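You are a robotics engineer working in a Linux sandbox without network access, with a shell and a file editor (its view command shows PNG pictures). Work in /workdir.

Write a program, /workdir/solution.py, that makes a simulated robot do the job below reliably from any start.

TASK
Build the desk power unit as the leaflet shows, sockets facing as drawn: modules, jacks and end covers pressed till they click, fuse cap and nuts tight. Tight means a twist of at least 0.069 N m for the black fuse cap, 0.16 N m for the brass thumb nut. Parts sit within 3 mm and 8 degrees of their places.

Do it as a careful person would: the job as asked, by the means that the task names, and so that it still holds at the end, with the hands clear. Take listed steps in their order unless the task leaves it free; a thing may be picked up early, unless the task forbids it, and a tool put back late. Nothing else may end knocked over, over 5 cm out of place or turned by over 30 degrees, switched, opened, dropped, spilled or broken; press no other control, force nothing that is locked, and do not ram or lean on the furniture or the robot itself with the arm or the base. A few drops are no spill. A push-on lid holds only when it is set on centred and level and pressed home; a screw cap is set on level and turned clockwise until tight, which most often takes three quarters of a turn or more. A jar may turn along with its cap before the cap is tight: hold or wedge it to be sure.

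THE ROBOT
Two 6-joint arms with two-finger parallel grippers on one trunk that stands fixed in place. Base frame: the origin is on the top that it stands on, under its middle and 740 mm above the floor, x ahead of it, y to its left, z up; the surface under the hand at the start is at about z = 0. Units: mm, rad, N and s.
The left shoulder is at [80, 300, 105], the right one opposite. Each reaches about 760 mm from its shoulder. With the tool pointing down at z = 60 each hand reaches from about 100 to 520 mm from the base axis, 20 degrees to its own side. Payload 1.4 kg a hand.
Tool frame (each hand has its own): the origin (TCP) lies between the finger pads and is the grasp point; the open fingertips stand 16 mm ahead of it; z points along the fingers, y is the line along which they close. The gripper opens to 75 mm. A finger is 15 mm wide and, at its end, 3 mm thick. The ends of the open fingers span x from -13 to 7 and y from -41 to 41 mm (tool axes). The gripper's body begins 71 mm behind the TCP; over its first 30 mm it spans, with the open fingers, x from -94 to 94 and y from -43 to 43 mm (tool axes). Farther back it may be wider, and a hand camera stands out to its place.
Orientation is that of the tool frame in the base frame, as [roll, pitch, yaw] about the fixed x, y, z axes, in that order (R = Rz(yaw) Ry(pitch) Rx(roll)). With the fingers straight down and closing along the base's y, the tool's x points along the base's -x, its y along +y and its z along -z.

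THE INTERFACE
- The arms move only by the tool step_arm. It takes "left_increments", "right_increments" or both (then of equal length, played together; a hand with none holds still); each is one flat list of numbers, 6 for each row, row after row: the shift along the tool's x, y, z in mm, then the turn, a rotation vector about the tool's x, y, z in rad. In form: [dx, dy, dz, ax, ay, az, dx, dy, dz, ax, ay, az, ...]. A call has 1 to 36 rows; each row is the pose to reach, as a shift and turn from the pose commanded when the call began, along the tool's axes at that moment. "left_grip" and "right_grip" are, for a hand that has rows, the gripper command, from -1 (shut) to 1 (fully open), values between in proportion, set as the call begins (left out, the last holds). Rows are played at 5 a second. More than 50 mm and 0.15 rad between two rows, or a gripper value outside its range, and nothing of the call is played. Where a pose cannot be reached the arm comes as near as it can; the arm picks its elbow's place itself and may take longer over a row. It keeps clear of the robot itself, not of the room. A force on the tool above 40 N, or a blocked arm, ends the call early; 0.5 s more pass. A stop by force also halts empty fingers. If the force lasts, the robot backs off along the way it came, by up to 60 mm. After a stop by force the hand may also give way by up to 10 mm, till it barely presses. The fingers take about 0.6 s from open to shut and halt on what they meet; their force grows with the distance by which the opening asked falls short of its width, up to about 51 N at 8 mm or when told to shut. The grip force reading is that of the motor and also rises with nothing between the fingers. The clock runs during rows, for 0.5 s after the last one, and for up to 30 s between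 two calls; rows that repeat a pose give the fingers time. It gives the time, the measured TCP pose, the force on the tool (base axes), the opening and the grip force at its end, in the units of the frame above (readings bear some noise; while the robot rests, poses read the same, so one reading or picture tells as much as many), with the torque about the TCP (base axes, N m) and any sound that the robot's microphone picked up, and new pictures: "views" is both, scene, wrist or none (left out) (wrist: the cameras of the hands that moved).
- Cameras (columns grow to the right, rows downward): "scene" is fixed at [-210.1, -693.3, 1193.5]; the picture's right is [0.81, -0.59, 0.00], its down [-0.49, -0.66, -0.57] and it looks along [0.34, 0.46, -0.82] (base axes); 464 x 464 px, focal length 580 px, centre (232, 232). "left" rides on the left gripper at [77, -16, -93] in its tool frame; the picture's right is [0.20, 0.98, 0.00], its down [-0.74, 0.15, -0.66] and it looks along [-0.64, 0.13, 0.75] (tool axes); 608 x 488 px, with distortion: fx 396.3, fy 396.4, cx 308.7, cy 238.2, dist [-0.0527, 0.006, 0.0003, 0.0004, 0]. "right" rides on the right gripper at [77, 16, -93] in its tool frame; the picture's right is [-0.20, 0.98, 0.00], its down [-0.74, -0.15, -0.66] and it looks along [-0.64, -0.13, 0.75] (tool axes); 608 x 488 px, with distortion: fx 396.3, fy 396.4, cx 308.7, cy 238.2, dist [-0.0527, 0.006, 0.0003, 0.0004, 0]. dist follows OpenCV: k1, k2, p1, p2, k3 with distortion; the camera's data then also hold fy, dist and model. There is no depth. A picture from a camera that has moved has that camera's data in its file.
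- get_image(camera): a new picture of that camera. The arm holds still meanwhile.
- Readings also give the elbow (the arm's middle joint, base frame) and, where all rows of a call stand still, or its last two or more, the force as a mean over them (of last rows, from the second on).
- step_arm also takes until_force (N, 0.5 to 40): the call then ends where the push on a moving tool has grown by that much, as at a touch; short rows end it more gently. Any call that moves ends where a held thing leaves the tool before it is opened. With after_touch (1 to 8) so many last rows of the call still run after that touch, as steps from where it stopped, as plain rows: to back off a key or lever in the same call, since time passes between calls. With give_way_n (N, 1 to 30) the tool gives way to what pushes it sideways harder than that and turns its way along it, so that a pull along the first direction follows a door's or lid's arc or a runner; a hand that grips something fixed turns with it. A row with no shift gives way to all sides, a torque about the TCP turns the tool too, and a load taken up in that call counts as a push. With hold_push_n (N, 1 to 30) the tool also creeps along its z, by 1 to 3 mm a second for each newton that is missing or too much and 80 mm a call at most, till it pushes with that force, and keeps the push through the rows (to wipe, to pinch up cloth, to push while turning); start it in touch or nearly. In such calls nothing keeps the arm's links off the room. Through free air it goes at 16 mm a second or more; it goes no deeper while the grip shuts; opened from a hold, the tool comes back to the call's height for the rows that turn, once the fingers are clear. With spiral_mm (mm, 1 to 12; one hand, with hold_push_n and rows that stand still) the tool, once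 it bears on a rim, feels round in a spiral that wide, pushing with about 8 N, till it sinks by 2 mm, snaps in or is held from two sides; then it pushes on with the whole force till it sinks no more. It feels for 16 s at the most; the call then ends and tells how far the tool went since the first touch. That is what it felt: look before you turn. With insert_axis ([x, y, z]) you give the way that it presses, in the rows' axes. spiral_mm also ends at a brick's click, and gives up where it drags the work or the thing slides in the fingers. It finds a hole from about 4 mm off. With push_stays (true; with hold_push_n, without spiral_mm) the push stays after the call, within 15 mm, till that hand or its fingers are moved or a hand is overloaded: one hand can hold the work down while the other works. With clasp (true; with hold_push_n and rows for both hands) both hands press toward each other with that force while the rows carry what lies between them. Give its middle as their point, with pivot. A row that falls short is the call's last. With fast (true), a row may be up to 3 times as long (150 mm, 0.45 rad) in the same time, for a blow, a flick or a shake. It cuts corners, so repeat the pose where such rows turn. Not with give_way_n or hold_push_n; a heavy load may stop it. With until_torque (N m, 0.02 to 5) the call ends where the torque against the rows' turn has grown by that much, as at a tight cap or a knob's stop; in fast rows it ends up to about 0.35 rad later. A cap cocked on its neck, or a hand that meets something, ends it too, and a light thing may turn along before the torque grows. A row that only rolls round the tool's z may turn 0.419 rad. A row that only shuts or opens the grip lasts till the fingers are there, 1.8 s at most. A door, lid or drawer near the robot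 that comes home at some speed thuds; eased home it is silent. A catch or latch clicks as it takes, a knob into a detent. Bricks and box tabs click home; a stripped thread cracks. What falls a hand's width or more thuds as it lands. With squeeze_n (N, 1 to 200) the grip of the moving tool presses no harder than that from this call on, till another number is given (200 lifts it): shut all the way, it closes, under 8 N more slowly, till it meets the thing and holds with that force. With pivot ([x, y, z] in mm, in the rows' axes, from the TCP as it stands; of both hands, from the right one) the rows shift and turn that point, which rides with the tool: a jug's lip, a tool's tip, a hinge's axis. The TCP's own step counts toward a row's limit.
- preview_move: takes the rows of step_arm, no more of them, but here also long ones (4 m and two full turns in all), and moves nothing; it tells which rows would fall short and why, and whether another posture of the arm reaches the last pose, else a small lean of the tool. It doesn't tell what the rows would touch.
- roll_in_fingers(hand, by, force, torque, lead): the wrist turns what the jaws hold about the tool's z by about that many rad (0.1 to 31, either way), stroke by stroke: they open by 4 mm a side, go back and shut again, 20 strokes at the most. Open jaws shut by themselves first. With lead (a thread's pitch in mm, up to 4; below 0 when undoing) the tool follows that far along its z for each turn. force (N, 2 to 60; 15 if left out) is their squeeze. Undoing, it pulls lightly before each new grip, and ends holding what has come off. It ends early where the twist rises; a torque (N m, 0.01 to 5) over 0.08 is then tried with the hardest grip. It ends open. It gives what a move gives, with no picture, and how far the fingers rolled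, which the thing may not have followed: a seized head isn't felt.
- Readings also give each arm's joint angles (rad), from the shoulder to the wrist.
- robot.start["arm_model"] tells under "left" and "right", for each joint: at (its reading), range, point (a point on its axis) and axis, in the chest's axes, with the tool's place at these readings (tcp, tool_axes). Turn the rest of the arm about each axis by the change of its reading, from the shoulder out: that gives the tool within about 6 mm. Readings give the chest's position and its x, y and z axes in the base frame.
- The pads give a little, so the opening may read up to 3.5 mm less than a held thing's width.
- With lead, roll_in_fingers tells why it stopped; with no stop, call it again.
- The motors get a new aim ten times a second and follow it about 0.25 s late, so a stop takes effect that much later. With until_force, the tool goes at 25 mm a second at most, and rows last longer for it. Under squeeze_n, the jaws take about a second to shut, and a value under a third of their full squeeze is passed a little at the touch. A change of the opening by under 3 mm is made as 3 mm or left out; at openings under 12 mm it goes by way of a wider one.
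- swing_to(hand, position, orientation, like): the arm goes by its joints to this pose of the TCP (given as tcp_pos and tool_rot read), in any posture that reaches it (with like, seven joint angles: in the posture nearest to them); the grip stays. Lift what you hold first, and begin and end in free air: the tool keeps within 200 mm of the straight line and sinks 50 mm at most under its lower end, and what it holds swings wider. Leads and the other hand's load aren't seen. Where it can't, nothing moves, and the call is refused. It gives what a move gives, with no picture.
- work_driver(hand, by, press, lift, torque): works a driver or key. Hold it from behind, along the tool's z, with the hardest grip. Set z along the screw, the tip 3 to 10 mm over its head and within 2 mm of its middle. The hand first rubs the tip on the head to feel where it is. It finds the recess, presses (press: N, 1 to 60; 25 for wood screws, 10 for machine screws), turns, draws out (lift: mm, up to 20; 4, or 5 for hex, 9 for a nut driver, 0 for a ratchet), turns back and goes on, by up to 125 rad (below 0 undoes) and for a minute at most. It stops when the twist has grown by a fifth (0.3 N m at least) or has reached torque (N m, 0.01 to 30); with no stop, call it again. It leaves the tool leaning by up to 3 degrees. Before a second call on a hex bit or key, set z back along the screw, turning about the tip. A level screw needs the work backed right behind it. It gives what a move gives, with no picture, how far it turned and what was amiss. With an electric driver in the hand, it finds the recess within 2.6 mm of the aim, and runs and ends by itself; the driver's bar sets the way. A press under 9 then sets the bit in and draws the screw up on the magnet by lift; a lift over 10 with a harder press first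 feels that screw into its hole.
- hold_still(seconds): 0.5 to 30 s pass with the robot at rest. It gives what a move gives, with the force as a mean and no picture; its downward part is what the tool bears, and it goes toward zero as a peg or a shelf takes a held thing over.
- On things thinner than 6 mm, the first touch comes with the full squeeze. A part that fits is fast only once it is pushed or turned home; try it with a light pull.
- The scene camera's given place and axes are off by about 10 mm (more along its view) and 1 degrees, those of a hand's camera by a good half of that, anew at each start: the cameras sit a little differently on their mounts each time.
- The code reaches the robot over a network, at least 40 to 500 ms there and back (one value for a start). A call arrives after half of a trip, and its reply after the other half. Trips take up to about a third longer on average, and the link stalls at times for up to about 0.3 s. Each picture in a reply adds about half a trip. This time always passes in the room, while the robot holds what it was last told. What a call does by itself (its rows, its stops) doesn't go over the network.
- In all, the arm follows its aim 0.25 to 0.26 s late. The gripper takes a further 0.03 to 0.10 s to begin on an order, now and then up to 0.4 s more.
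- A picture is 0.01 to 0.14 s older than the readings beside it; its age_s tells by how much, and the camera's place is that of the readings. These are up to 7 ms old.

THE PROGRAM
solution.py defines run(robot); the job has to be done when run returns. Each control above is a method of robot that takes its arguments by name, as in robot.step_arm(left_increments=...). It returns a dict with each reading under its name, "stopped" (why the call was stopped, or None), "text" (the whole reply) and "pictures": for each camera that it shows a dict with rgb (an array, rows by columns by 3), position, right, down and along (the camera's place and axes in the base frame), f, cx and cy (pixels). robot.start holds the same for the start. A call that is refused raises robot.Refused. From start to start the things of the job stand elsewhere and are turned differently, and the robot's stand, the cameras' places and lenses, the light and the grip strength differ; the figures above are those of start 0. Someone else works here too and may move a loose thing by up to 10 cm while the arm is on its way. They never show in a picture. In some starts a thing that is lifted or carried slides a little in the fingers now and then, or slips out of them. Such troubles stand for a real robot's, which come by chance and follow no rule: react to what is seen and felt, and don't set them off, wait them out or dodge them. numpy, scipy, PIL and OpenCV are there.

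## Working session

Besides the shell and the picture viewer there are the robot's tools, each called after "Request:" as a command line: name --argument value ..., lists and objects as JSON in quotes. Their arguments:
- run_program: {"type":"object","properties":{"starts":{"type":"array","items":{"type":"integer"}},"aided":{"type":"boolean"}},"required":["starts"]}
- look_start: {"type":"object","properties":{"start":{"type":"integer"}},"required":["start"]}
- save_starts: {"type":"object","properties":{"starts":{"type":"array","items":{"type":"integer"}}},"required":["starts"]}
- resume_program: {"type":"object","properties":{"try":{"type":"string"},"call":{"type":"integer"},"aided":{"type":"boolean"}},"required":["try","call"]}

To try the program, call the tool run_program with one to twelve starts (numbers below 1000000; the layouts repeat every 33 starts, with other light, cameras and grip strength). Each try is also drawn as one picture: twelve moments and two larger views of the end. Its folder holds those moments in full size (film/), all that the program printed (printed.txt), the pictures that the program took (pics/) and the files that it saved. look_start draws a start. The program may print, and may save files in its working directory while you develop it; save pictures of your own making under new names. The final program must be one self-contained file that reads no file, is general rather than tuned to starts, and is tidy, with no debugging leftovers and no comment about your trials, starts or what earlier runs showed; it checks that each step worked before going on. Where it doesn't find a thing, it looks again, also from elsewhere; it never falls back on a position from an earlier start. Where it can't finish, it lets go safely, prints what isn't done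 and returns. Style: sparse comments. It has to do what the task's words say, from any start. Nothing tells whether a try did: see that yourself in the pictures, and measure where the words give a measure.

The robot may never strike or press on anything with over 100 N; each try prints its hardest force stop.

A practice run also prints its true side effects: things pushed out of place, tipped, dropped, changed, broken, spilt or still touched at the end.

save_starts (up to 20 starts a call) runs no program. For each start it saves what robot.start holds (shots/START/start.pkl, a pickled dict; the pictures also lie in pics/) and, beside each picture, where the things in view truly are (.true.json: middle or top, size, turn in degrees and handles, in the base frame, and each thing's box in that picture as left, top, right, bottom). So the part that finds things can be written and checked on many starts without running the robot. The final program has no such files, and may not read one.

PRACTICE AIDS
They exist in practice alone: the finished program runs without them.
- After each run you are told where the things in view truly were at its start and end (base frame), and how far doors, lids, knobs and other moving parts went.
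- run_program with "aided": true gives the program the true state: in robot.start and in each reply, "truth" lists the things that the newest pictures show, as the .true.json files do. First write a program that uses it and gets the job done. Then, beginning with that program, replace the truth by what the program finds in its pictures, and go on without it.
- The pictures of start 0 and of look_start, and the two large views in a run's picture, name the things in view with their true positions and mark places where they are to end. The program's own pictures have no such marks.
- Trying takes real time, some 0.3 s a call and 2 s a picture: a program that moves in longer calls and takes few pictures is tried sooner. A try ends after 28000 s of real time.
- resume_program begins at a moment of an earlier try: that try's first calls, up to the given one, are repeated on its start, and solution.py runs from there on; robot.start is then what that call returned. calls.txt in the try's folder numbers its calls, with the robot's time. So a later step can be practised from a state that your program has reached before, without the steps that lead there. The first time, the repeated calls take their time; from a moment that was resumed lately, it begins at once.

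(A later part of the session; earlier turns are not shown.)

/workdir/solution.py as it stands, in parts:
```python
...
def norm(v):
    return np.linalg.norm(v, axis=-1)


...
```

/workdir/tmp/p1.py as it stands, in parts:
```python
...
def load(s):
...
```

Request:
run_program --starts '[594,595,596,597,598,599,600,601,602,603,604,605]'

```text
start 594: the program ran to its end; ended at 2066 s after 747 calls; force stops 0; side effects: none; picture: runs/059_start594/film.png
truly, at the start (base frame, mm): cartridge fuse middle [472.0, -238.0, 21.0], turned -91.0 degrees; fascia frame middle [376.0, 0.0, 9.0], turned -91.0 degrees; black switch module middle [479.0, 264.0, 11.0], turned -90.0 degrees; yellow fuse module middle [135.0, 414.0, 11.0], turned -166.0 degrees; white socket module middle [358.0, 303.0, 20.0], turned -104.0 degrees; white socket module middle [345.0, 383.0, 20.0], turned -95.0 degrees; red socket module middle [474.0, 52.0, 20.0], turned -62.0 degrees; black data module middle [315.0, -392.0, 20.0], turned -72.0 degrees; blue number module middle [624.0, -284.0, 11.0], turned 178.0 degrees; blue data jack middle [291.0, -300.0, 7.0], turned -26.0 degrees; green data jack middle [236.0, -412.0, 7.0], turned 172.0 degrees; orange data jack middle [419.0, -474.0, 7.0], turned 120.0 degrees; purple data jack middle [387.0, -279.0, 7.0], turned 28.0 degrees; black fuse cap middle [476.0, -430.0, 10.0], turned -59.0 degrees; brass thumb nut middle [546.0, -319.0, 7.0], turned -98.0 degrees; black end cover middle [514.0, 349.0, 9.0], turned -145.0 degrees
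truly, at the end (base frame, mm): fascia frame middle [283.0, -3.0, 37.0], turned -90.0 degrees; yellow fuse module middle [283.0, 144.0, 29.0], turned 89.0 degrees; white socket module middle [283.0, 20.0, 26.0], turned -91.0 degrees; white socket module middle [283.0, 110.0, 26.0], turned -90.0 degrees; white socket module middle [283.0, 65.0, 26.0], turned -90.0 degrees; red socket module middle [283.0, -25.0, 26.0], turned -91.0 degrees; grey charger module middle [283.0, -58.0, 26.0], turned 90.0 degrees; black data module middle [283.0, -115.0, 26.0], turned -90.0 degrees; blue number module middle [283.0, -171.0, 26.0], turned -89.0 degrees; blue data jack middle [283.0, -84.0, 42.0], turned -91.0 degrees; green data jack middle [283.0, -105.0, 42.0], turned -90.0 degrees; orange data jack middle [283.0, -126.0, 42.0], turned -90.0 degrees; purple data jack middle [283.0, -147.0, 42.0], turned -90.0 degrees; black fuse cap middle [283.0, 144.0, 56.0], turned -99.0 degrees; brass thumb nut middle [283.0, -200.0, 52.0], turned 119.0 degrees; black end cover middle [283.0, -225.0, 26.0], turned 91.0 degrees
the unit is built

start 595: the program ran to its end; ended at 2034 s after 756 calls; force stops 0; side effects: none; picture: runs/059_start595/film.png
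truly, at the start (base frame, mm): fascia frame middle [401.0, 157.0, 9.0], turned -94.0 degrees; black switch module middle [220.0, 154.0, 11.0], turned 168.0 degrees; yellow fuse module middle [163.0, 371.0, 23.0], turned -71.0 degrees; white socket module middle [188.0, 544.0, 20.0], turned -52.0 degrees; white socket module middle [397.0, 443.0, 20.0], turned -9.0 degrees; white socket module middle [311.0, 426.0, 20.0], turned -111.0 degrees; red socket module middle [487.0, 244.0, 20.0], turned -175.0 degrees; grey charger module middle [235.0, 620.0, 11.0], turned 163.0 degrees; black data module middle [86.0, -96.0, 20.0], turned 75.0 degrees; blue number module middle [489.0, -232.0, 11.0], turned 68.0 degrees; blue data jack middle [380.0, -267.0, 7.0], turned -100.0 degrees; green data jack middle [186.0, 37.0, 7.0], turned -42.0 degrees; orange data jack middle [298.0, -180.0, 7.0], turned -61.0 degrees; purple data jack middle [548.0, -148.0, 7.0], turned -20.0 degrees; black fuse cap middle [127.0, 46.0, 10.0], turned -74.0 degrees; brass thumb nut middle [398.0, -183.0, 7.0], turned -127.0 degrees
truly, at the end (base frame, mm): fascia frame middle [282.0, 149.0, 37.0], turned 89.0 degrees; black switch module middle [283.0, 317.0, 28.0], turned -91.0 degrees; yellow fuse module middle [283.0, 294.0, 29.0], turned 88.0 degrees; white socket module middle [283.0, 261.0, 26.0], turned -91.0 degrees; white socket module middle [282.0, 171.0, 26.0], turned -91.0 degrees; white socket module middle [282.0, 216.0, 26.0], turned -91.0 degrees; red socket module middle [281.0, 126.0, 26.0], turned -91.0 degrees; grey charger module middle [281.0, 92.0, 26.0], turned 89.0 degrees; black data module middle [280.0, 36.0, 26.0], turned -91.0 degrees; blue data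 jack middle [280.0, 68.0, 42.0], turned 89.0 degrees; green data jack middle [280.0, 47.0, 42.0], turned 89.0 degrees; orange data jack middle [280.0, 26.0, 42.0], turned 92.0 degrees; black fuse cap middle [283.0, 294.0, 56.0], turned 118.0 degrees; brass thumb nut middle [284.0, 346.0, 52.0], turned -67.0 degrees; black end cover middle [279.0, -75.0, 26.0], turned -91.0 degrees; black end cover middle [284.0, 371.0, 26.0], turned -91.0 degrees
trying again: the housing is not where it was
the unit is built

start 596: the program ran to its end; ended at 2283 s after 741 calls; force stops 0; side effects: none; picture: runs/059_start596/film.png
truly, at the start (base frame, mm): cartridge fuse middle [444.0, -178.0, 21.0], turned -97.0 degrees; fascia frame middle [368.0, 42.0, 9.0], turned -91.0 degrees; black switch module middle [568.0, 368.0, 11.0], turned -107.0 degrees; yellow fuse module middle [154.0, 289.0, 23.0], turned -70.0 degrees; white socket module middle [392.0, 343.0, 20.0], turned -93.0 degrees; white socket module middle [337.0, 410.0, 20.0], turned -111.0 degrees; red socket module middle [474.0, 222.0, 20.0], turned -64.0 degrees; grey charger module middle [413.0, 581.0, 11.0], turned 148.0 degrees; black data module middle [618.0, -379.0, 20.0], turned 155.0 degrees; blue number module middle [376.0, -267.0, 11.0], turned -87.0 degrees; blue data jack middle [262.0, -390.0, 7.0], turned 108.0 degrees; green data jack middle [284.0, -293.0, 7.0], turned 112.0 degrees; orange data jack middle [518.0, -207.0, 7.0], turned 38.0 degrees; purple data jack middle [354.0, -423.0, 7.0], turned 96.0 degrees; black fuse cap middle [444.0, -343.0, 10.0], turned -98.0 degrees; brass thumb nut middle [183.0, -13.0, 7.0], turned 130.0 degrees
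truly, at the end (base frame, mm): fascia frame middle [284.0, 48.0, 37.0], turned -90.0 degrees; black switch module middle [284.0, 217.0, 28.0], turned 90.0 degrees; yellow fuse module middle [284.0, 194.0, 29.0], turned -90.0 degrees; white socket module middle [284.0, 70.0, 26.0], turned -90.0 degrees; white socket module middle [284.0, 160.0, 26.0], turned -91.0 degrees; white socket module middle [284.0, 115.0, 26.0], turned -90.0 degrees; red socket module middle [284.0, 25.0, 26.0], turned -91.0 degrees; grey charger module middle [284.0, -8.0, 26.0], turned 89.0 degrees; black data module middle [284.0, -64.0, 26.0], turned -90.0 degrees; blue number module middle [284.0, -121.0, 26.0], turned -89.0 degrees; purple data jack middle [284.0, -96.0, 42.0], turned -90.0 degrees; black fuse cap middle [284.0, 194.0, 56.0], turned -37.0 degrees; brass thumb nut middle [284.0, 245.0, 52.0], turned 45.0 degrees; black end cover middle [284.0, -175.0, 26.0], turned 91.0 degrees; brass thumb nut middle [284.0, -150.0, 52.0], turned -114.0 degrees; black end cover middle [284.0, 271.0, 26.0], turned -90.0 degrees
trying again: the left hand fell short
the unit is built

start 597: the program ran to its end; ended at 1972 s after 738 calls; force stops 0; side effects: none; picture: runs/059_start597/film.png
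truly, at the start (base frame, mm): cartridge fuse middle [537.0, -167.0, 21.0], turned -92.0 degrees; fascia frame middle [385.0, 60.0, 9.0], turned 88.0 degrees; black switch module middle [477.0, 169.0, 11.0], turned 136.0 degrees; yellow fuse module middle [203.0, 347.0, 23.0], turned -61.0 degrees; white socket module middle [146.0, 438.0, 20.0], turned -118.0 degrees; white socket module middle [363.0, 327.0, 20.0], turned -14.0 degrees; white socket module middle [340.0, 482.0, 20.0], turned -67.0 degrees; red socket module middle [530.0, 367.0, 20.0], turned -19.0 degrees; grey charger module middle [339.0, 597.0, 11.0], turned 116.0 degrees; black data module middle [320.0, -356.0, 20.0], turned 2.0 degrees; blue number module middle [153.0, -112.0, 11.0], turned -60.0 degrees; blue data jack middle [584.0, -263.0, 7.0], turned -150.0 degrees; green data jack middle [206.0, -197.0, 7.0], turned -109.0 degrees; orange data jack middle [468.0, -61.0, 7.0], turned -8.0 degrees; purple data jack middle [144.0, 73.0, 7.0], turned -16.0 degrees; black fuse cap middle [241.0, -263.0, 10.0], turned -135.0 degrees
truly, at the end (base frame, mm): fascia frame middle [284.0, 98.0, 37.0], turned 90.0 degrees; black switch module middle [284.0, 267.0, 28.0], turned 90.0 degrees; yellow fuse module middle [284.0, 244.0, 29.0], turned -90.0 degrees; white socket module middle [284.0, 166.0, 26.0], turned -90.0 degrees; white socket module middle [284.0, 211.0, 26.0], turned -91.0 degrees; white socket module middle [284.0, 121.0, 26.0], turned -91.0 degrees; red socket module middle [284.0, 76.0, 26.0], turned -91.0 degrees; grey charger module middle [284.0, 42.0, 26.0], turned 89.0 degrees; black data module middle [284.0, -15.0, 26.0], turned -90.0 degrees; blue number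 module middle [284.0, -71.0, 26.0], turned -90.0 degrees; blue data jack middle [284.0, 17.0, 42.0], turned 90.0 degrees; green data jack middle [284.0, -4.0, 42.0], turned 90.0 degrees; orange data jack middle [284.0, -25.0, 42.0], turned 87.0 degrees; purple data jack middle [284.0, -46.0, 42.0], turned -90.0 degrees; black fuse cap middle [284.0, 244.0, 56.0], turned -64.0 degrees; brass thumb nut middle [284.0, -99.0, 52.0], turned 111.0 degrees
the unit is built

start 598: the program ran to its end; ended at 2037 s after 741 calls; force stops 0; side effects: none; picture: runs/059_start598/film.png
truly, at the start (base frame, mm): cartridge fuse middle [474.0, -132.0, 21.0], turned -83.0 degrees; fascia frame middle [381.0, 77.0, 9.0], turned -86.0 degrees; black switch module middle [171.0, 317.0, 11.0], turned -13.0 degrees; white socket module middle [307.0, 616.0, 20.0], turned -110.0 degrees; white socket module middle [456.0, 356.0, 20.0], turned -125.0 degrees; white socket module middle [309.0, 488.0, 20.0], turned 102.0 degrees; red socket module middle [554.0, 426.0, 20.0], turned 59.0 degrees; grey charger module middle [382.0, 647.0, 11.0], turned -145.0 degrees; black data module middle [143.0, -115.0, 20.0], turned 103.0 degrees; blue number module middle [527.0, -236.0, 11.0], turned -158.0 degrees; blue data jack middle [565.0, -303.0, 7.0], turned -174.0 degrees; green data jack middle [118.0, -24.0, 7.0], turned -127.0 degrees; orange data jack middle [170.0, -258.0, 7.0], turned -2.0 degrees; purple data jack middle [464.0, -28.0, 7.0], turned -118.0 degrees; black end cover middle [443.0, 461.0, 9.0], turned -59.0 degrees; brass thumb nut middle [482.0, 126.0, 7.0], turned 170.0 degrees
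truly, at the end (base frame, mm): fascia frame middle [283.0, 147.0, 37.0], turned -90.0 degrees; black switch module middle [283.0, 317.0, 28.0], turned 89.0 degrees; yellow fuse module middle [283.0, 294.0, 29.0], turned 89.0 degrees; white socket module middle [283.0, 261.0, 26.0], turned -90.0 degrees; white socket module middle [283.0, 216.0, 26.0], turned -91.0 degrees; white socket module middle [283.0, 171.0, 26.0], turned -90.0 degrees; red socket module middle [283.0, 126.0, 26.0], turned -91.0 degrees; black data module middle [283.0, 36.0, 26.0], turned -90.0 degrees; blue number module middle [283.0, -21.0, 26.0], turned -90.0 degrees; black fuse cap middle [283.0, 294.0, 56.0], turned -16.0 degrees; brass thumb nut middle [283.0, 346.0, 52.0], turned 12.0 degrees; black end cover middle [283.0, -75.0, 26.0], turned 90.0 degrees; brass thumb nut middle [283.0, -49.0, 52.0], turned -28.0 degrees; black end cover middle [283.0, 371.0, 26.0], turned 90.0 degrees; power unit housing middle [283.0, 148.0, 27.0], turned -90.0 degrees; green plug middle [310.0, -498.0, 6.0], turned -90.0 degrees
the unit is built

start 599: the program ran to its end; ended at 2020 s after 702 calls; force stops 0; side effects: none; picture: runs/059_start599/film.png
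truly, at the start (base frame, mm): cartridge fuse middle [526.0, -274.0, 21.0], turned -106.0 degrees; fascia frame middle [454.0, 1.0, 9.0], turned 87.0 degrees; black switch module middle [194.0, 253.0, 22.0], turned -81.0 degrees; yellow fuse module middle [254.0, 328.0, 23.0], turned -78.0 degrees; white socket module middle [200.0, 469.0, 20.0], turned -84.0 degrees; white socket module middle [382.0, 270.0, 20.0], turned -71.0 degrees; white socket module middle [273.0, 424.0, 20.0], turned -79.0 degrees; red socket module middle [502.0, 274.0, 20.0], turned 21.0 degrees; grey charger module middle [324.0, 511.0, 11.0], turned -9.0 degrees; black data module middle [173.0, -107.0, 20.0], turned -66.0 degrees; blue number module middle [298.0, -288.0, 11.0], turned 155.0 degrees; blue data jack middle [232.0, -308.0, 7.0], turned -94.0 degrees; green data jack middle [383.0, -359.0, 7.0], turned -8.0 degrees; orange data jack middle [223.0, -255.0, 7.0], turned 101.0 degrees; purple data jack middle [360.0, -167.0, 7.0], turned 38.0 degrees; black fuse cap middle [279.0, -378.0, 10.0], turned -142.0 degrees
truly, at the end (base frame, mm): fascia frame middle [283.0, -2.0, 37.0], turned 90.0 degrees; white socket module middle [283.0, 20.0, 26.0], turned -90.0 degrees; white socket module middle [283.0, 110.0, 26.0], turned -90.0 degrees; white socket module middle [283.0, 65.0, 26.0], turned -90.0 degrees; red socket module middle [283.0, -25.0, 26.0], turned -90.0 degrees; black data module middle [283.0, -115.0, 26.0], turned -90.0 degrees; blue number module middle [283.0, -171.0, 26.0], turned -89.0 degrees; blue data jack middle [283.0, -84.0, 42.0], turned -89.0 degrees; green data jack middle [283.0, -105.0, 42.0], turned -90.0 degrees; orange data jack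 middle [283.0, -126.0, 42.0], turned -90.0 degrees; purple data jack middle [283.0, -147.0, 42.0], turned 90.0 degrees; black fuse cap middle [283.0, 144.0, 56.0], turned 45.0 degrees; brass thumb nut middle [283.0, 195.0, 52.0], turned 155.0 degrees; black end cover middle [283.0, 221.0, 26.0], turned -90.0 degrees; brass thumb nut middle [283.0, -200.0, 52.0], turned -108.0 degrees; black end cover middle [283.0, -225.0, 26.0], turned 89.0 degrees
the unit is built

start 600: the program ran to its end; ended at 2435 s after 889 calls; force stops 0; side effects: none; picture: runs/059_start600/film.png
truly, at the start (base frame, mm): cartridge fuse middle [359.0, -367.0, 21.0], turned -116.0 degrees; fascia frame middle [342.0, 26.0, 9.0], turned 87.0 degrees; black switch module middle [425.0, 160.0, 11.0], turned 95.0 degrees; yellow fuse module middle [431.0, 425.0, 11.0], turned 156.0 degrees; white socket module middle [199.0, 436.0, 20.0], turned -96.0 degrees; white socket module middle [197.0, 295.0, 20.0], turned -88.0 degrees; white socket module middle [272.0, 291.0, 20.0], turned -97.0 degrees; red socket module middle [140.0, 68.0, 20.0], turned 46.0 degrees; grey charger module middle [307.0, 511.0, 11.0], turned 60.0 degrees; black data module middle [213.0, -333.0, 20.0], turned 18.0 degrees; blue number module middle [97.0, -27.0, 11.0], turned -166.0 degrees; blue data jack middle [439.0, -126.0, 7.0], turned 12.0 degrees; green data jack middle [371.0, -238.0, 7.0], turned 53.0 degrees; orange data jack middle [378.0, -290.0, 7.0], turned 121.0 degrees; purple data jack middle [477.0, -448.0, 7.0], turned -42.0 degrees; black fuse cap middle [355.0, -503.0, 10.0], turned -150.0 degrees
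truly, at the end (base frame, mm): fascia frame middle [234.0, -2.0, 37.0], turned 90.0 degrees; black switch module middle [233.0, 167.0, 28.0], turned -90.0 degrees; yellow fuse module middle [233.0, 145.0, 29.0], turned 89.0 degrees; white socket module middle [233.0, 111.0, 26.0], turned -90.0 degrees; white socket module middle [234.0, 21.0, 26.0], turned -91.0 degrees; white socket module middle [234.0, 66.0, 26.0], turned -91.0 degrees; red socket module middle [234.0, -24.0, 26.0], turned -90.0 degrees; grey charger module middle [234.0, -58.0, 26.0], turned -90.0 degrees; black data module middle [234.0, -115.0, 26.0], turned -90.0 degrees; blue number module middle [234.0, -170.0, 26.0], turned -89.0 degrees; blue data jack middle [234.0, -83.0, 42.0], turned -91.0 degrees; green data jack middle [234.0, -104.0, 42.0], turned -88.0 degrees; orange data jack middle [234.0, -125.0, 42.0], turned -90.0 degrees; purple data jack middle [234.0, -146.0, 42.0], turned 91.0 degrees; black fuse cap middle [233.0, 145.0, 56.0], turned -72.0 degrees; brass thumb nut middle [233.0, 196.0, 52.0], turned 29.0 degrees
trying again: the data module is nowhere to be seen
the unit is built

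start 601: the program ran to its end; ended at 1843 s after 659 calls; force stops 0; side effects: none; picture: runs/059_start601/film.png
truly, at the start (base frame, mm): cartridge fuse middle [495.0, -435.0, 21.0], turned -120.0 degrees; fascia frame middle [372.0, -187.0, 9.0], turned -92.0 degrees; black switch module middle [236.0, 180.0, 22.0], turned -103.0 degrees; yellow fuse module middle [189.0, 91.0, 23.0], turned -122.0 degrees; white socket module middle [148.0, 220.0, 20.0], turned -94.0 degrees; white socket module middle [336.0, 151.0, 20.0], turned -72.0 degrees; white socket module middle [358.0, 220.0, 20.0], turned -100.0 degrees; red socket module middle [413.0, 124.0, 20.0], turned -7.0 degrees; grey charger module middle [275.0, 264.0, 20.0], turned -118.0 degrees; black data module middle [109.0, -122.0, 20.0], turned -174.0 degrees; blue number module middle [266.0, -622.0, 11.0], turned -49.0 degrees; blue data jack middle [309.0, -550.0, 7.0], turned 161.0 degrees; green data jack middle [394.0, -602.0, 7.0], turned 172.0 degrees; orange data jack middle [243.0, -483.0, 7.0], turned 80.0 degrees; purple data jack middle [439.0, -540.0, 7.0], turned -162.0 degrees; black fuse cap middle [106.0, -489.0, 10.0], turned 115.0 degrees
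truly, at the end (base frame, mm): fascia frame middle [283.0, -152.0, 37.0], turned -90.0 degrees; white socket module middle [283.0, -129.0, 26.0], turned -89.0 degrees; white socket module middle [283.0, -39.0, 26.0], turned -90.0 degrees; white socket module middle [283.0, -84.0, 26.0], turned -90.0 degrees; red socket module middle [283.0, -174.0, 26.0], turned -89.0 degrees; grey charger module middle [283.0, -208.0, 26.0], turned 90.0 degrees; black data module middle [283.0, -264.0, 26.0], turned -90.0 degrees; blue number module middle [283.0, -321.0, 26.0], turned -90.0 degrees; blue data jack middle [283.0, -232.0, 42.0], turned 90.0 degrees; green data jack middle [283.0, -253.0, 42.0], turned 90.0 degrees; orange data jack middle [283.0, -274.0, 42.0], turned 91.0 degrees; purple data jack middle [283.0, -295.0, 42.0], turned 91.0 degrees; black end cover middle [283.0, -375.0, 26.0], turned 90.0 degrees; brass thumb nut middle [283.0, -349.0, 52.0], turned 52.0 degrees; power unit housing middle [283.0, -152.0, 27.0], turned -90.0 degrees; drilled wooden block middle [495.0, -435.0, 8.0], turned -120.0 degrees
the unit is built

start 602: the program ran to its end; ended at 2175 s after 780 calls; force stops 0; side effects: none; picture: runs/059_start602/film.png
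truly, at the start (base frame, mm): cartridge fuse middle [484.0, -99.0, 21.0], turned -113.0 degrees; fascia frame middle [363.0, 134.0, 9.0], turned -90.0 degrees; black switch module middle [153.0, 345.0, 22.0], turned -60.0 degrees; yellow fuse module middle [65.0, 474.0, 11.0], turned -59.0 degrees; white socket module middle [262.0, 524.0, 20.0], turned -75.0 degrees; white socket module middle [388.0, 415.0, 20.0], turned -70.0 degrees; white socket module middle [343.0, 510.0, 20.0], turned -97.0 degrees; red socket module middle [133.0, 172.0, 20.0], turned -175.0 degrees; grey charger module middle [296.0, 653.0, 11.0], turned -88.0 degrees; black data module middle [210.0, -319.0, 20.0], turned 19.0 degrees; blue number module middle [312.0, -175.0, 11.0], turned 155.0 degrees; blue data jack middle [437.0, 61.0, 7.0], turned -169.0 degrees; green data jack middle [394.0, -158.0, 7.0], turned -107.0 degrees; orange data jack middle [380.0, -212.0, 7.0], turned 180.0 degrees; purple data jack middle [297.0, -251.0, 7.0], turned 108.0 degrees; black fuse cap middle [464.0, -182.0, 10.0], turned -57.0 degrees
truly, at the end (base frame, mm): fascia frame middle [283.0, 148.0, 37.0], turned -90.0 degrees; black switch module middle [283.0, 317.0, 28.0], turned 90.0 degrees; yellow fuse module middle [283.0, 294.0, 29.0], turned 89.0 degrees; white socket module middle [283.0, 171.0, 26.0], turned -90.0 degrees; white socket module middle [283.0, 216.0, 26.0], turned -91.0 degrees; red socket module middle [283.0, 126.0, 26.0], turned -90.0 degrees; grey charger module middle [284.0, 92.0, 26.0], turned 90.0 degrees; black data module middle [284.0, 36.0, 26.0], turned -90.0 degrees; blue number module middle [284.0, -21.0, 26.0], turned -90.0 degrees; blue data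 jack middle [284.0, 68.0, 42.0], turned 89.0 degrees; green data jack middle [284.0, 47.0, 42.0], turned 92.0 degrees; orange data jack middle [284.0, 26.0, 42.0], turned -88.0 degrees; purple data jack middle [284.0, 5.0, 42.0], turned 90.0 degrees; brass thumb nut middle [283.0, 346.0, 52.0], turned 55.0 degrees; black end cover middle [284.0, -75.0, 26.0], turned -90.0 degrees; brass thumb nut middle [284.0, -49.0, 52.0], turned 39.0 degrees
trying again: the number module has not clicked home
trying again: the number module has not clicked home
trying again: stopped in row 13 (right hand): the held thing left the tool; the commanded pose is now the measured one
the unit is built

start 603: the program ran to its end; ended at 1940 s after 757 calls; force stops 0; side effects: none; picture: runs/059_start603/film.png
truly, at the start (base frame, mm): fascia frame middle [292.0, 78.0, 9.0], turned -95.0 degrees; black switch module middle [395.0, 267.0, 11.0], turned -21.0 degrees; yellow fuse module middle [203.0, 462.0, 23.0], turned -83.0 degrees; white socket module middle [124.0, 570.0, 20.0], turned -96.0 degrees; white socket module middle [484.0, 365.0, 20.0], turned -22.0 degrees; white socket module middle [273.0, 347.0, 20.0], turned -104.0 degrees; red socket module middle [365.0, 376.0, 20.0], turned -75.0 degrees; grey charger module middle [393.0, 591.0, 11.0], turned -20.0 degrees; black data module middle [304.0, -411.0, 20.0], turned -134.0 degrees; blue data jack middle [373.0, -251.0, 7.0], turned -13.0 degrees; green data jack middle [70.0, -62.0, 7.0], turned -157.0 degrees; orange data jack middle [-31.0, -120.0, 7.0], turned -162.0 degrees; purple data jack middle [147.0, -344.0, 7.0], turned 136.0 degrees; black fuse cap middle [390.0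, -120.0, 10.0], turned 80.0 degrees; brass thumb nut middle [379.0, 115.0, 7.0], turned 141.0 degrees; black end cover middle [400.0, 434.0, 20.0], turned -96.0 degrees
truly, at the end (base frame, mm): fascia frame middle [183.0, 97.0, 37.0], turned -90.0 degrees; black switch module middle [184.0, 267.0, 28.0], turned -90.0 degrees; yellow fuse module middle [184.0, 244.0, 29.0], turned 90.0 degrees; white socket module middle [183.0, 121.0, 26.0], turned -90.0 degrees; white socket module middle [184.0, 211.0, 26.0], turned -91.0 degrees; white socket module middle [183.0, 166.0, 26.0], turned -90.0 degrees; red socket module middle [183.0, 76.0, 26.0], turned -90.0 degrees; grey charger module middle [183.0, 42.0, 26.0], turned 90.0 degrees; black data module middle [183.0, -15.0, 26.0], turned -90.0 degrees; blue number module middle [183.0, -71.0, 26.0], turned -90.0 degrees; blue data jack middle [183.0, 17.0, 42.0], turned -91.0 degrees; green data jack middle [183.0, -4.0, 42.0], turned 89.0 degrees; orange data jack middle [183.0, -25.0, 42.0], turned 91.0 degrees; purple data jack middle [183.0, -46.0, 42.0], turned -90.0 degrees; black fuse cap middle [184.0, 244.0, 56.0], turned 129.0 degrees; brass thumb nut middle [184.0, 296.0, 52.0], turned 10.0 degrees
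trying again: the blue jack is not in the fingers as it should be
the unit is built

start 604: the program ran to its end; ended at 2054 s after 721 calls; force stops 0; side effects: none; picture: runs/059_start604/film.png
truly, at the start (base frame, mm): cartridge fuse middle [359.0, -317.0, 21.0], turned -101.0 degrees; fascia frame middle [382.0, 54.0, 9.0], turned -89.0 degrees; black switch module middle [479.0, 281.0, 11.0], turned 66.0 degrees; yellow fuse module middle [340.0, 432.0, 23.0], turned -78.0 degrees; white socket module middle [190.0, 348.0, 20.0], turned -100.0 degrees; white socket module middle [421.0, 352.0, 20.0], turned -76.0 degrees; white socket module middle [349.0, 373.0, 20.0], turned -81.0 degrees; grey charger module middle [576.0, 517.0, 11.0], turned 111.0 degrees; black data module middle [167.0, -304.0, 20.0], turned 141.0 degrees; blue number module middle [555.0, -258.0, 11.0], turned 22.0 degrees; blue data jack middle [296.0, -271.0, 7.0], turned 114.0 degrees; green data jack middle [214.0, -35.0, 7.0], turned 120.0 degrees; orange data jack middle [370.0, -207.0, 7.0], turned -51.0 degrees; purple data jack middle [404.0, -391.0, 7.0], turned -57.0 degrees; black fuse cap middle [446.0, -214.0, 10.0], turned 6.0 degrees; brass thumb nut middle [224.0, -475.0, 7.0], turned -95.0 degrees
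truly, at the end (base frame, mm): fascia frame middle [282.0, 47.0, 37.0], turned -89.0 degrees; yellow fuse module middle [280.0, 194.0, 29.0], turned 91.0 degrees; white socket module middle [281.0, 161.0, 26.0], turned -90.0 degrees; white socket module middle [281.0, 116.0, 26.0], turned -90.0 degrees; grey charger module middle [282.0, -8.0, 26.0], turned 90.0 degrees; black data module middle [283.0, -65.0, 26.0], turned -89.0 degrees; blue number module middle [283.0, -121.0, 26.0], turned -89.0 degrees; blue data jack middle [283.0, -33.0, 42.0], turned -89.0 degrees; green data jack middle [283.0, -54.0, 42.0], turned 91.0 degrees; orange data jack middle [283.0, -75.0, 42.0], turned 91.0 degrees; purple data jack middle [283.0, -96.0, 42.0], turned -90.0 degrees; brass thumb nut middle [280.0, 246.0, 52.0], turned -72.0 degrees; black end cover middle [284.0, -175.0, 26.0], turned 90.0 degrees; brass thumb nut middle [284.0, -149.0, 52.0], turned 67.0 degrees; black end cover middle [280.0, 271.0, 26.0], turned -89.0 degrees; drilled wooden block middle [360.0, -317.0, 8.0], turned -101.0 degrees
the unit is built

start 605: the program ran to its end; ended at 2045 s after 748 calls; force stops 1, the hardest at 40 N; side effects: none; picture: runs/059_start605/film.png
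truly, at the start (base frame, mm): cartridge fuse middle [423.0, -176.0, 21.0], turned -93.0 degrees; fascia frame middle [379.0, 162.0, 9.0], turned -88.0 degrees; black switch module middle [182.0, 231.0, 11.0], turned -127.0 degrees; yellow fuse module middle [245.0, 518.0, 23.0], turned -102.0 degrees; white socket module middle [188.0, 445.0, 20.0], turned -125.0 degrees; white socket module middle [371.0, 426.0, 20.0], turned -74.0 degrees; white socket module middle [298.0, 433.0, 20.0], turned -89.0 degrees; red socket module middle [555.0, 457.0, 20.0], turned 127.0 degrees; grey charger module middle [334.0, 549.0, 11.0], turned -65.0 degrees; black data module middle [209.0, -192.0, 20.0], turned -52.0 degrees; blue number module middle [302.0, -279.0, 11.0], turned -104.0 degrees; blue data jack middle [70.0, 91.0, 7.0], turned -47.0 degrees; green data jack middle [476.0, -202.0, 7.0], turned -179.0 degrees; orange data jack middle [464.0, 37.0, 7.0], turned -38.0 degrees; purple data jack middle [513.0, -145.0, 7.0], turned -148.0 degrees; black fuse cap middle [404.0, -245.0, 10.0], turned 79.0 degrees
truly, at the end (base frame, mm): fascia frame middle [285.0, 147.0, 37.0], turned -90.0 degrees; black switch module middle [284.0, 316.0, 28.0], turned 90.0 degrees; yellow fuse module middle [285.0, 294.0, 29.0], turned 89.0 degrees; white socket module middle [285.0, 170.0, 26.0], turned -90.0 degrees; white socket module middle [285.0, 215.0, 26.0], turned -90.0 degrees; white socket module middle [285.0, 260.0, 26.0], turned -90.0 degrees; red socket module middle [285.0, 125.0, 26.0], turned -91.0 degrees; grey charger module middle [285.0, 91.0, 26.0], turned 89.0 degrees; black data module middle [285.0, 35.0, 26.0], turned -90.0 degrees; blue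 number module middle [285.0, -21.0, 26.0], turned -90.0 degrees; blue data jack middle [285.0, 66.0, 42.0], turned 90.0 degrees; green data jack middle [285.0, 45.0, 42.0], turned 90.0 degrees; orange data jack middle [285.0, 24.0, 42.0], turned 92.0 degrees; purple data jack middle [285.0, 3.0, 42.0], turned 90.0 degrees; black fuse cap middle [285.0, 294.0, 56.0], turned 149.0 degrees; brass thumb nut middle [285.0, -50.0, 52.0], turned -29.0 degrees
trying again: stopped in row 3 (right hand): the force on the tool passed its limit at 40 N (the readings are from after the stop); the commanded pose is now the measured one
the unit is built
```

```bash
cd /workdir && cmp solution.py runs/059_start594/solution.py && echo "solution.py is the file that was run" && python3 - <<'E'
import glob,cv2,json,numpy as np
Y={594:-3,595:149,596:48,597:98,598:147,599:-2,600:-2,601:-152,602:148,603:97,604:47,605:147}
X={600:234,603:183}
num=lambda p:int(p.split('/')[-1].split('_')[0])
def tile(f,t):
    im=cv2.imread(f);im=np.clip(im*(200/np.percentile(im,95)),0,255).astype(np.uint8)
    im=cv2.resize(im,None,fx=.55,fy=.55,interpolation=cv2.INTER_AREA);cv2.putText(im,t+' '+f.split('/')[-1][:-4],(3,14),0,.5,(0,255,255),1);return im
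ims=[]
for s,y in Y.items():
    for e in 223,-223:
        P=np.array([X.get(s,283),y+e,45.])
        for f in sorted(glob.glob(f'runs/059_start{s}/pics/*_*t.png'),key=num)[::-1]:
            j=json.load(open(f[:-3]+'json'));d=P-j['position']
            if np.linalg.norm(d)<175 and d@j['along']>.95*np.linalg.norm(d): ims.append(tile(f,str(s)));break
while len(ims)%4: ims.append(ims[0]*0)
cv2.imwrite('tmp/m.png',np.vstack([np.hstack(ims[i:i+4]) for i in range(0,len(ims),4)]))
ims=[];P=np.array([284,-21,46.])
for f in sorted(glob.glob('runs/059_start602/pics/*_*t.png'),key=num):
    j=json.load(open(f[:-3]+'json'));d=P-j['position']
    if np.linalg.norm(d)<185 and d@j['along']>.96*np.linalg.norm(d) and num(f)<400: ims.append((num(f),f))
print([n for n,_ in ims])
E
head -3 runs/059_start602/calls.txt; ls runs/059_start602
```

```text
solution.py is the file that was run
[256, 257, 265, 290, 291, 292, 297, 298, 299, 300, 301, 308, 310, 311, 312, 313, 319, 322, 327, 335, 340]
1 1.6 s step_arm
2 3.2 s step_arm
3 5.1 s step_arm
calls.txt
film
film.png
pics
printed.txt
solution.py
```

View /workdir/tmp/m.png

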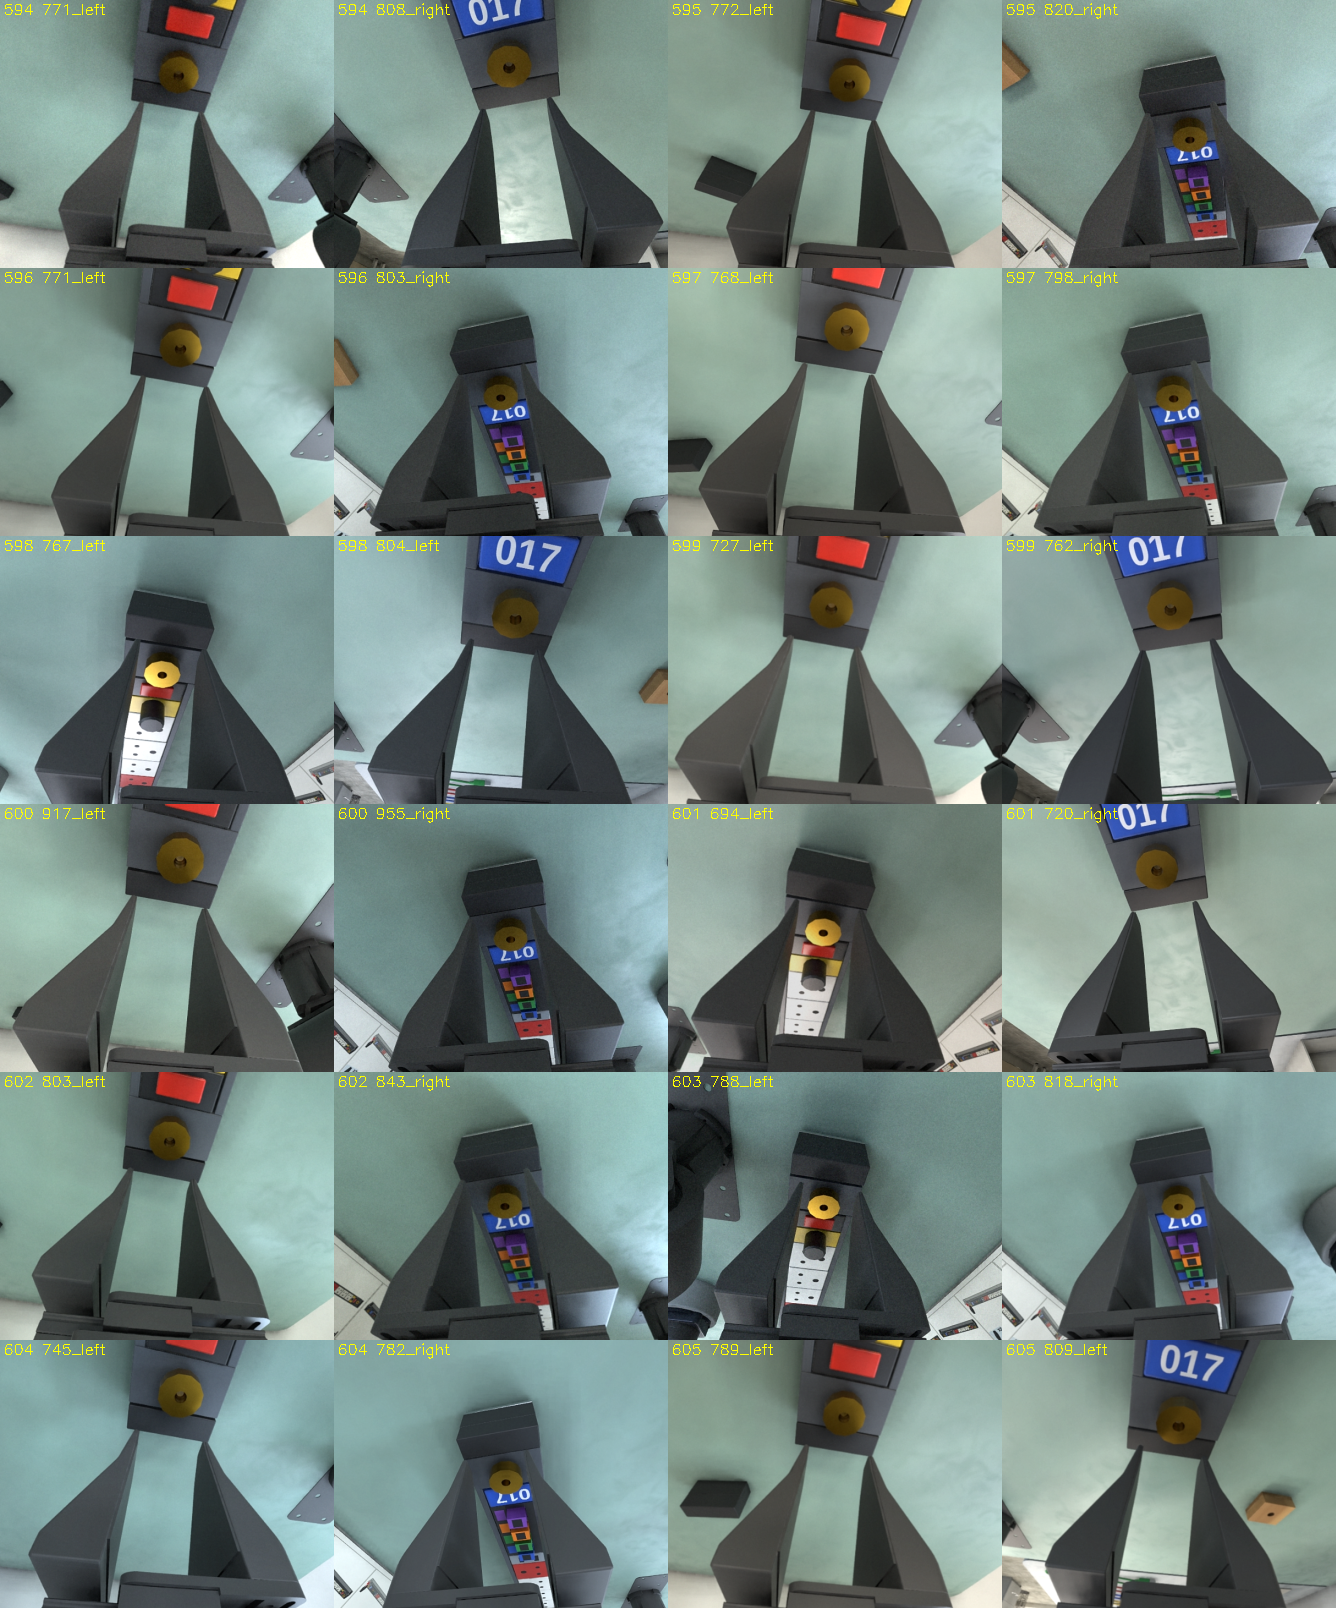

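```bash
cd /workdir && python3 - <<'E'
import glob,cv2,numpy as np
L=[l.split() for l in open('runs/059_start602/calls.txt')]
t=[float(l[1]) for l in L]
print(' '.join(f'{i+1}:{t[i]-t[i-1]:.1f}' for i in range(225,292)))
num=lambda p:int(p.split('/')[-1].split('_')[0])
F=[f for f in sorted(glob.glob('runs/059_start602/pics/*_*t.png'),key=num) if 284<=num(f)<=335]
print([f.split('/')[-1][:-4] for f in F])
ims=[]
for f in F[:20]:
    im=cv2.imread(f);im=np.clip(im*(200/np.percentile(im,95)),0,255).astype(np.uint8)
    im=cv2.resize(im[:360,110:510],None,fx=.66,fy=.66,interpolation=cv2.INTER_AREA);cv2.putText(im,f.split('/')[-1][:-4],(3,14),0,.5,(0,255,255),1);ims.append(im)
while len(ims)%5: ims.append(ims[0]*0)
cv2.imwrite('tmp/m.png',np.vstack([np.hstack(ims[i:i+5]) for i in range(0,len(ims),5)]))
E
```

```text
226:1.6 227:2.2 228:3.1 229:1.8 230:6.6 231:2.2 232:3.0 233:1.3 234:2.0 235:1.9 236:5.5 237:2.6 238:1.0 239:1.8 240:7.4 241:5.1 242:6.8 243:3.1 244:2.0 245:1.9 246:2.7 247:2.0 248:1.7 249:1.7 250:1.2 251:1.8 252:1.7 253:0.8 254:1.7 255:1.9 256:1.8 257:1.7 258:1.7 259:1.2 260:1.2 261:1.3 262:1.8 263:1.6 264:0.8 265:1.7 266:4.6 267:1.7 268:1.7 269:1.7 270:1.2 271:1.2 272:1.8 273:1.7 274:0.8 275:1.7 276:1.0 277:1.7 278:2.0 279:3.0 280:3.1 281:3.0 282:1.8 283:1.4 284:1.5 285:2.2 286:3.1 287:3.0 288:3.1 289:1.8 290:1.3 291:1.5 292:2.0
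['284_left', '285_left', '289_left', '290_left', '291_left', '292_left', '297_left', '298_left', '299_left', '300_left', '301_left', '308_left', '310_left', '311_left', '312_left', '313_left', '319_left', '322_left', '327_left', '335_left']
```

View /workdir/tmp/m.png

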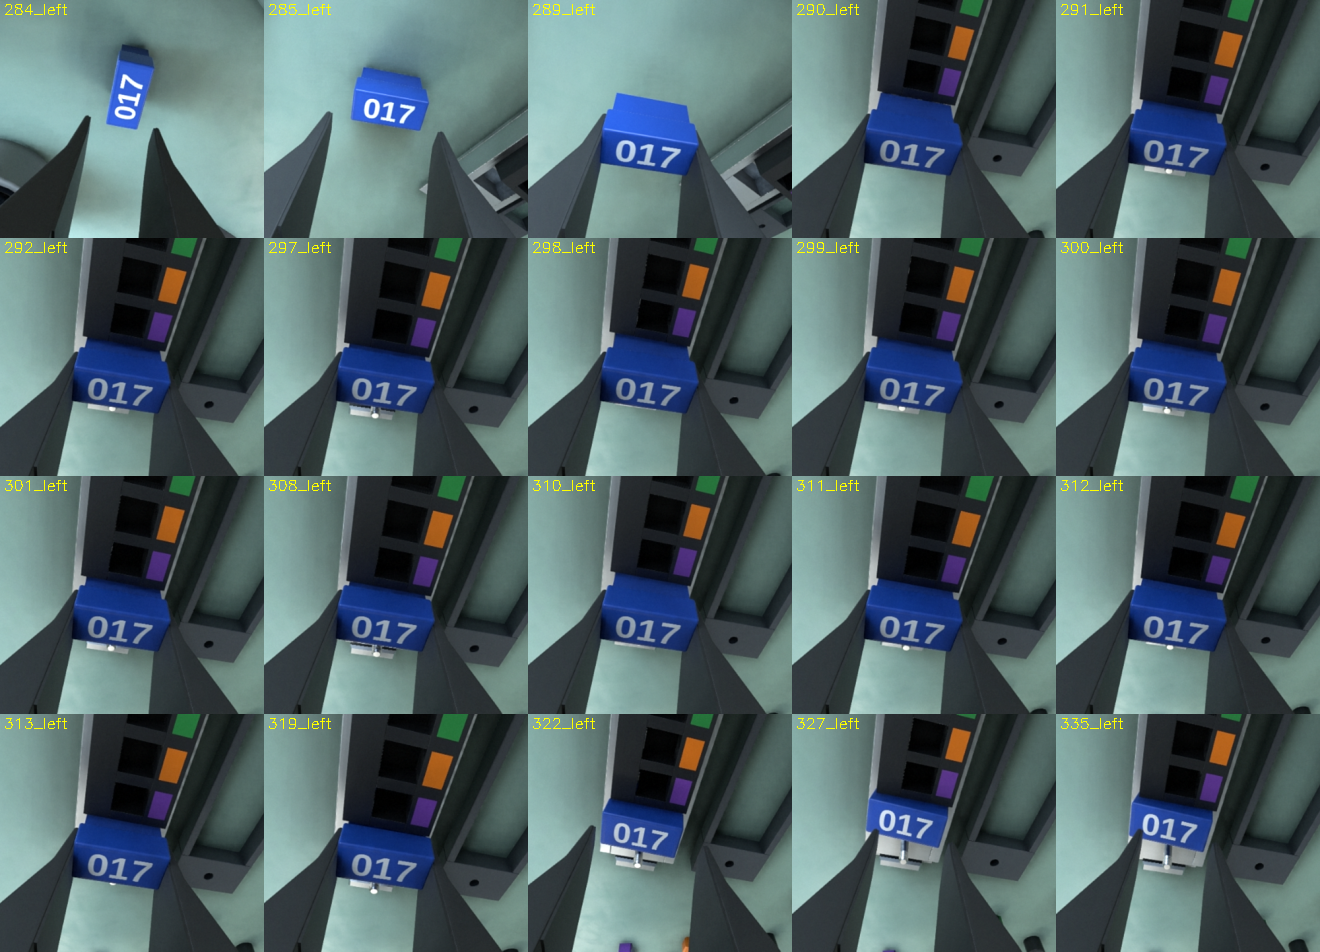

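```bash
cd /workdir && python3 - <<'E'
import cv2,numpy as np
t=[float(l.split()[1]) for l in open('runs/059_start602/calls.txt')]
print(' '.join(f'{i+1}:{t[i]-t[i-1]:.1f}' for i in range(283,299)))
ims=[cv2.imread(f'runs/059_start602/pics/{n}_left.png')[:360,110:510] for n in (335,340)]
im=np.hstack(ims);cv2.imwrite('tmp/m.png',np.clip(im*(200/np.percentile(im,95)),0,255).astype(np.uint8))
E
cmp solution.py bak/solution_059.py && python -m py_compile solution.py && rm -rf __pycache__ && grep -c "open(\|pickle\|truth\|imwrite" solution.py; grep -h "trying again\|giving\|not done" runs/059_*/printed.txt | cut -c1-90 | sort | uniq -c
```

```text
284:1.5 285:2.2 286:3.1 287:3.0 288:3.1 289:1.8 290:1.3 291:1.5 292:2.0 293:3.0 294:1.9 295:3.9 296:3.1 297:1.2 298:2.2 299:1.9
0
      1 trying again: stopped in row 13 (right hand): the held thing left the tool; the commanded 
      1 trying again: stopped in row 3 (right hand): the force on the tool passed its limit at 40 
      1 trying again: the blue jack is not in the fingers as it should be
      1 trying again: the data module is nowhere to be seen
      1 trying again: the housing is not where it was
      1 trying again: the left hand fell short
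      2 trying again: the number module has not clicked home
```

View /workdir/tmp/m.png

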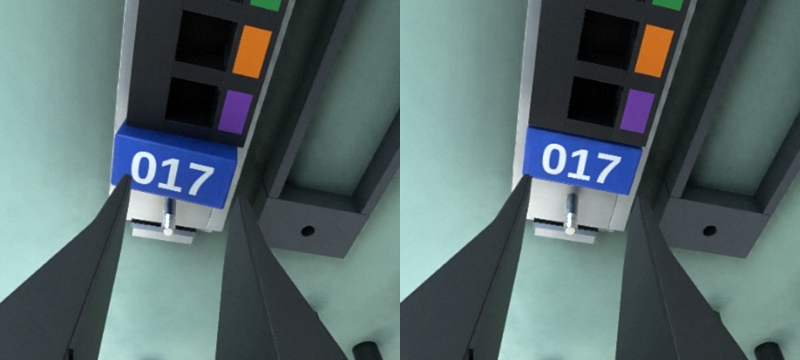

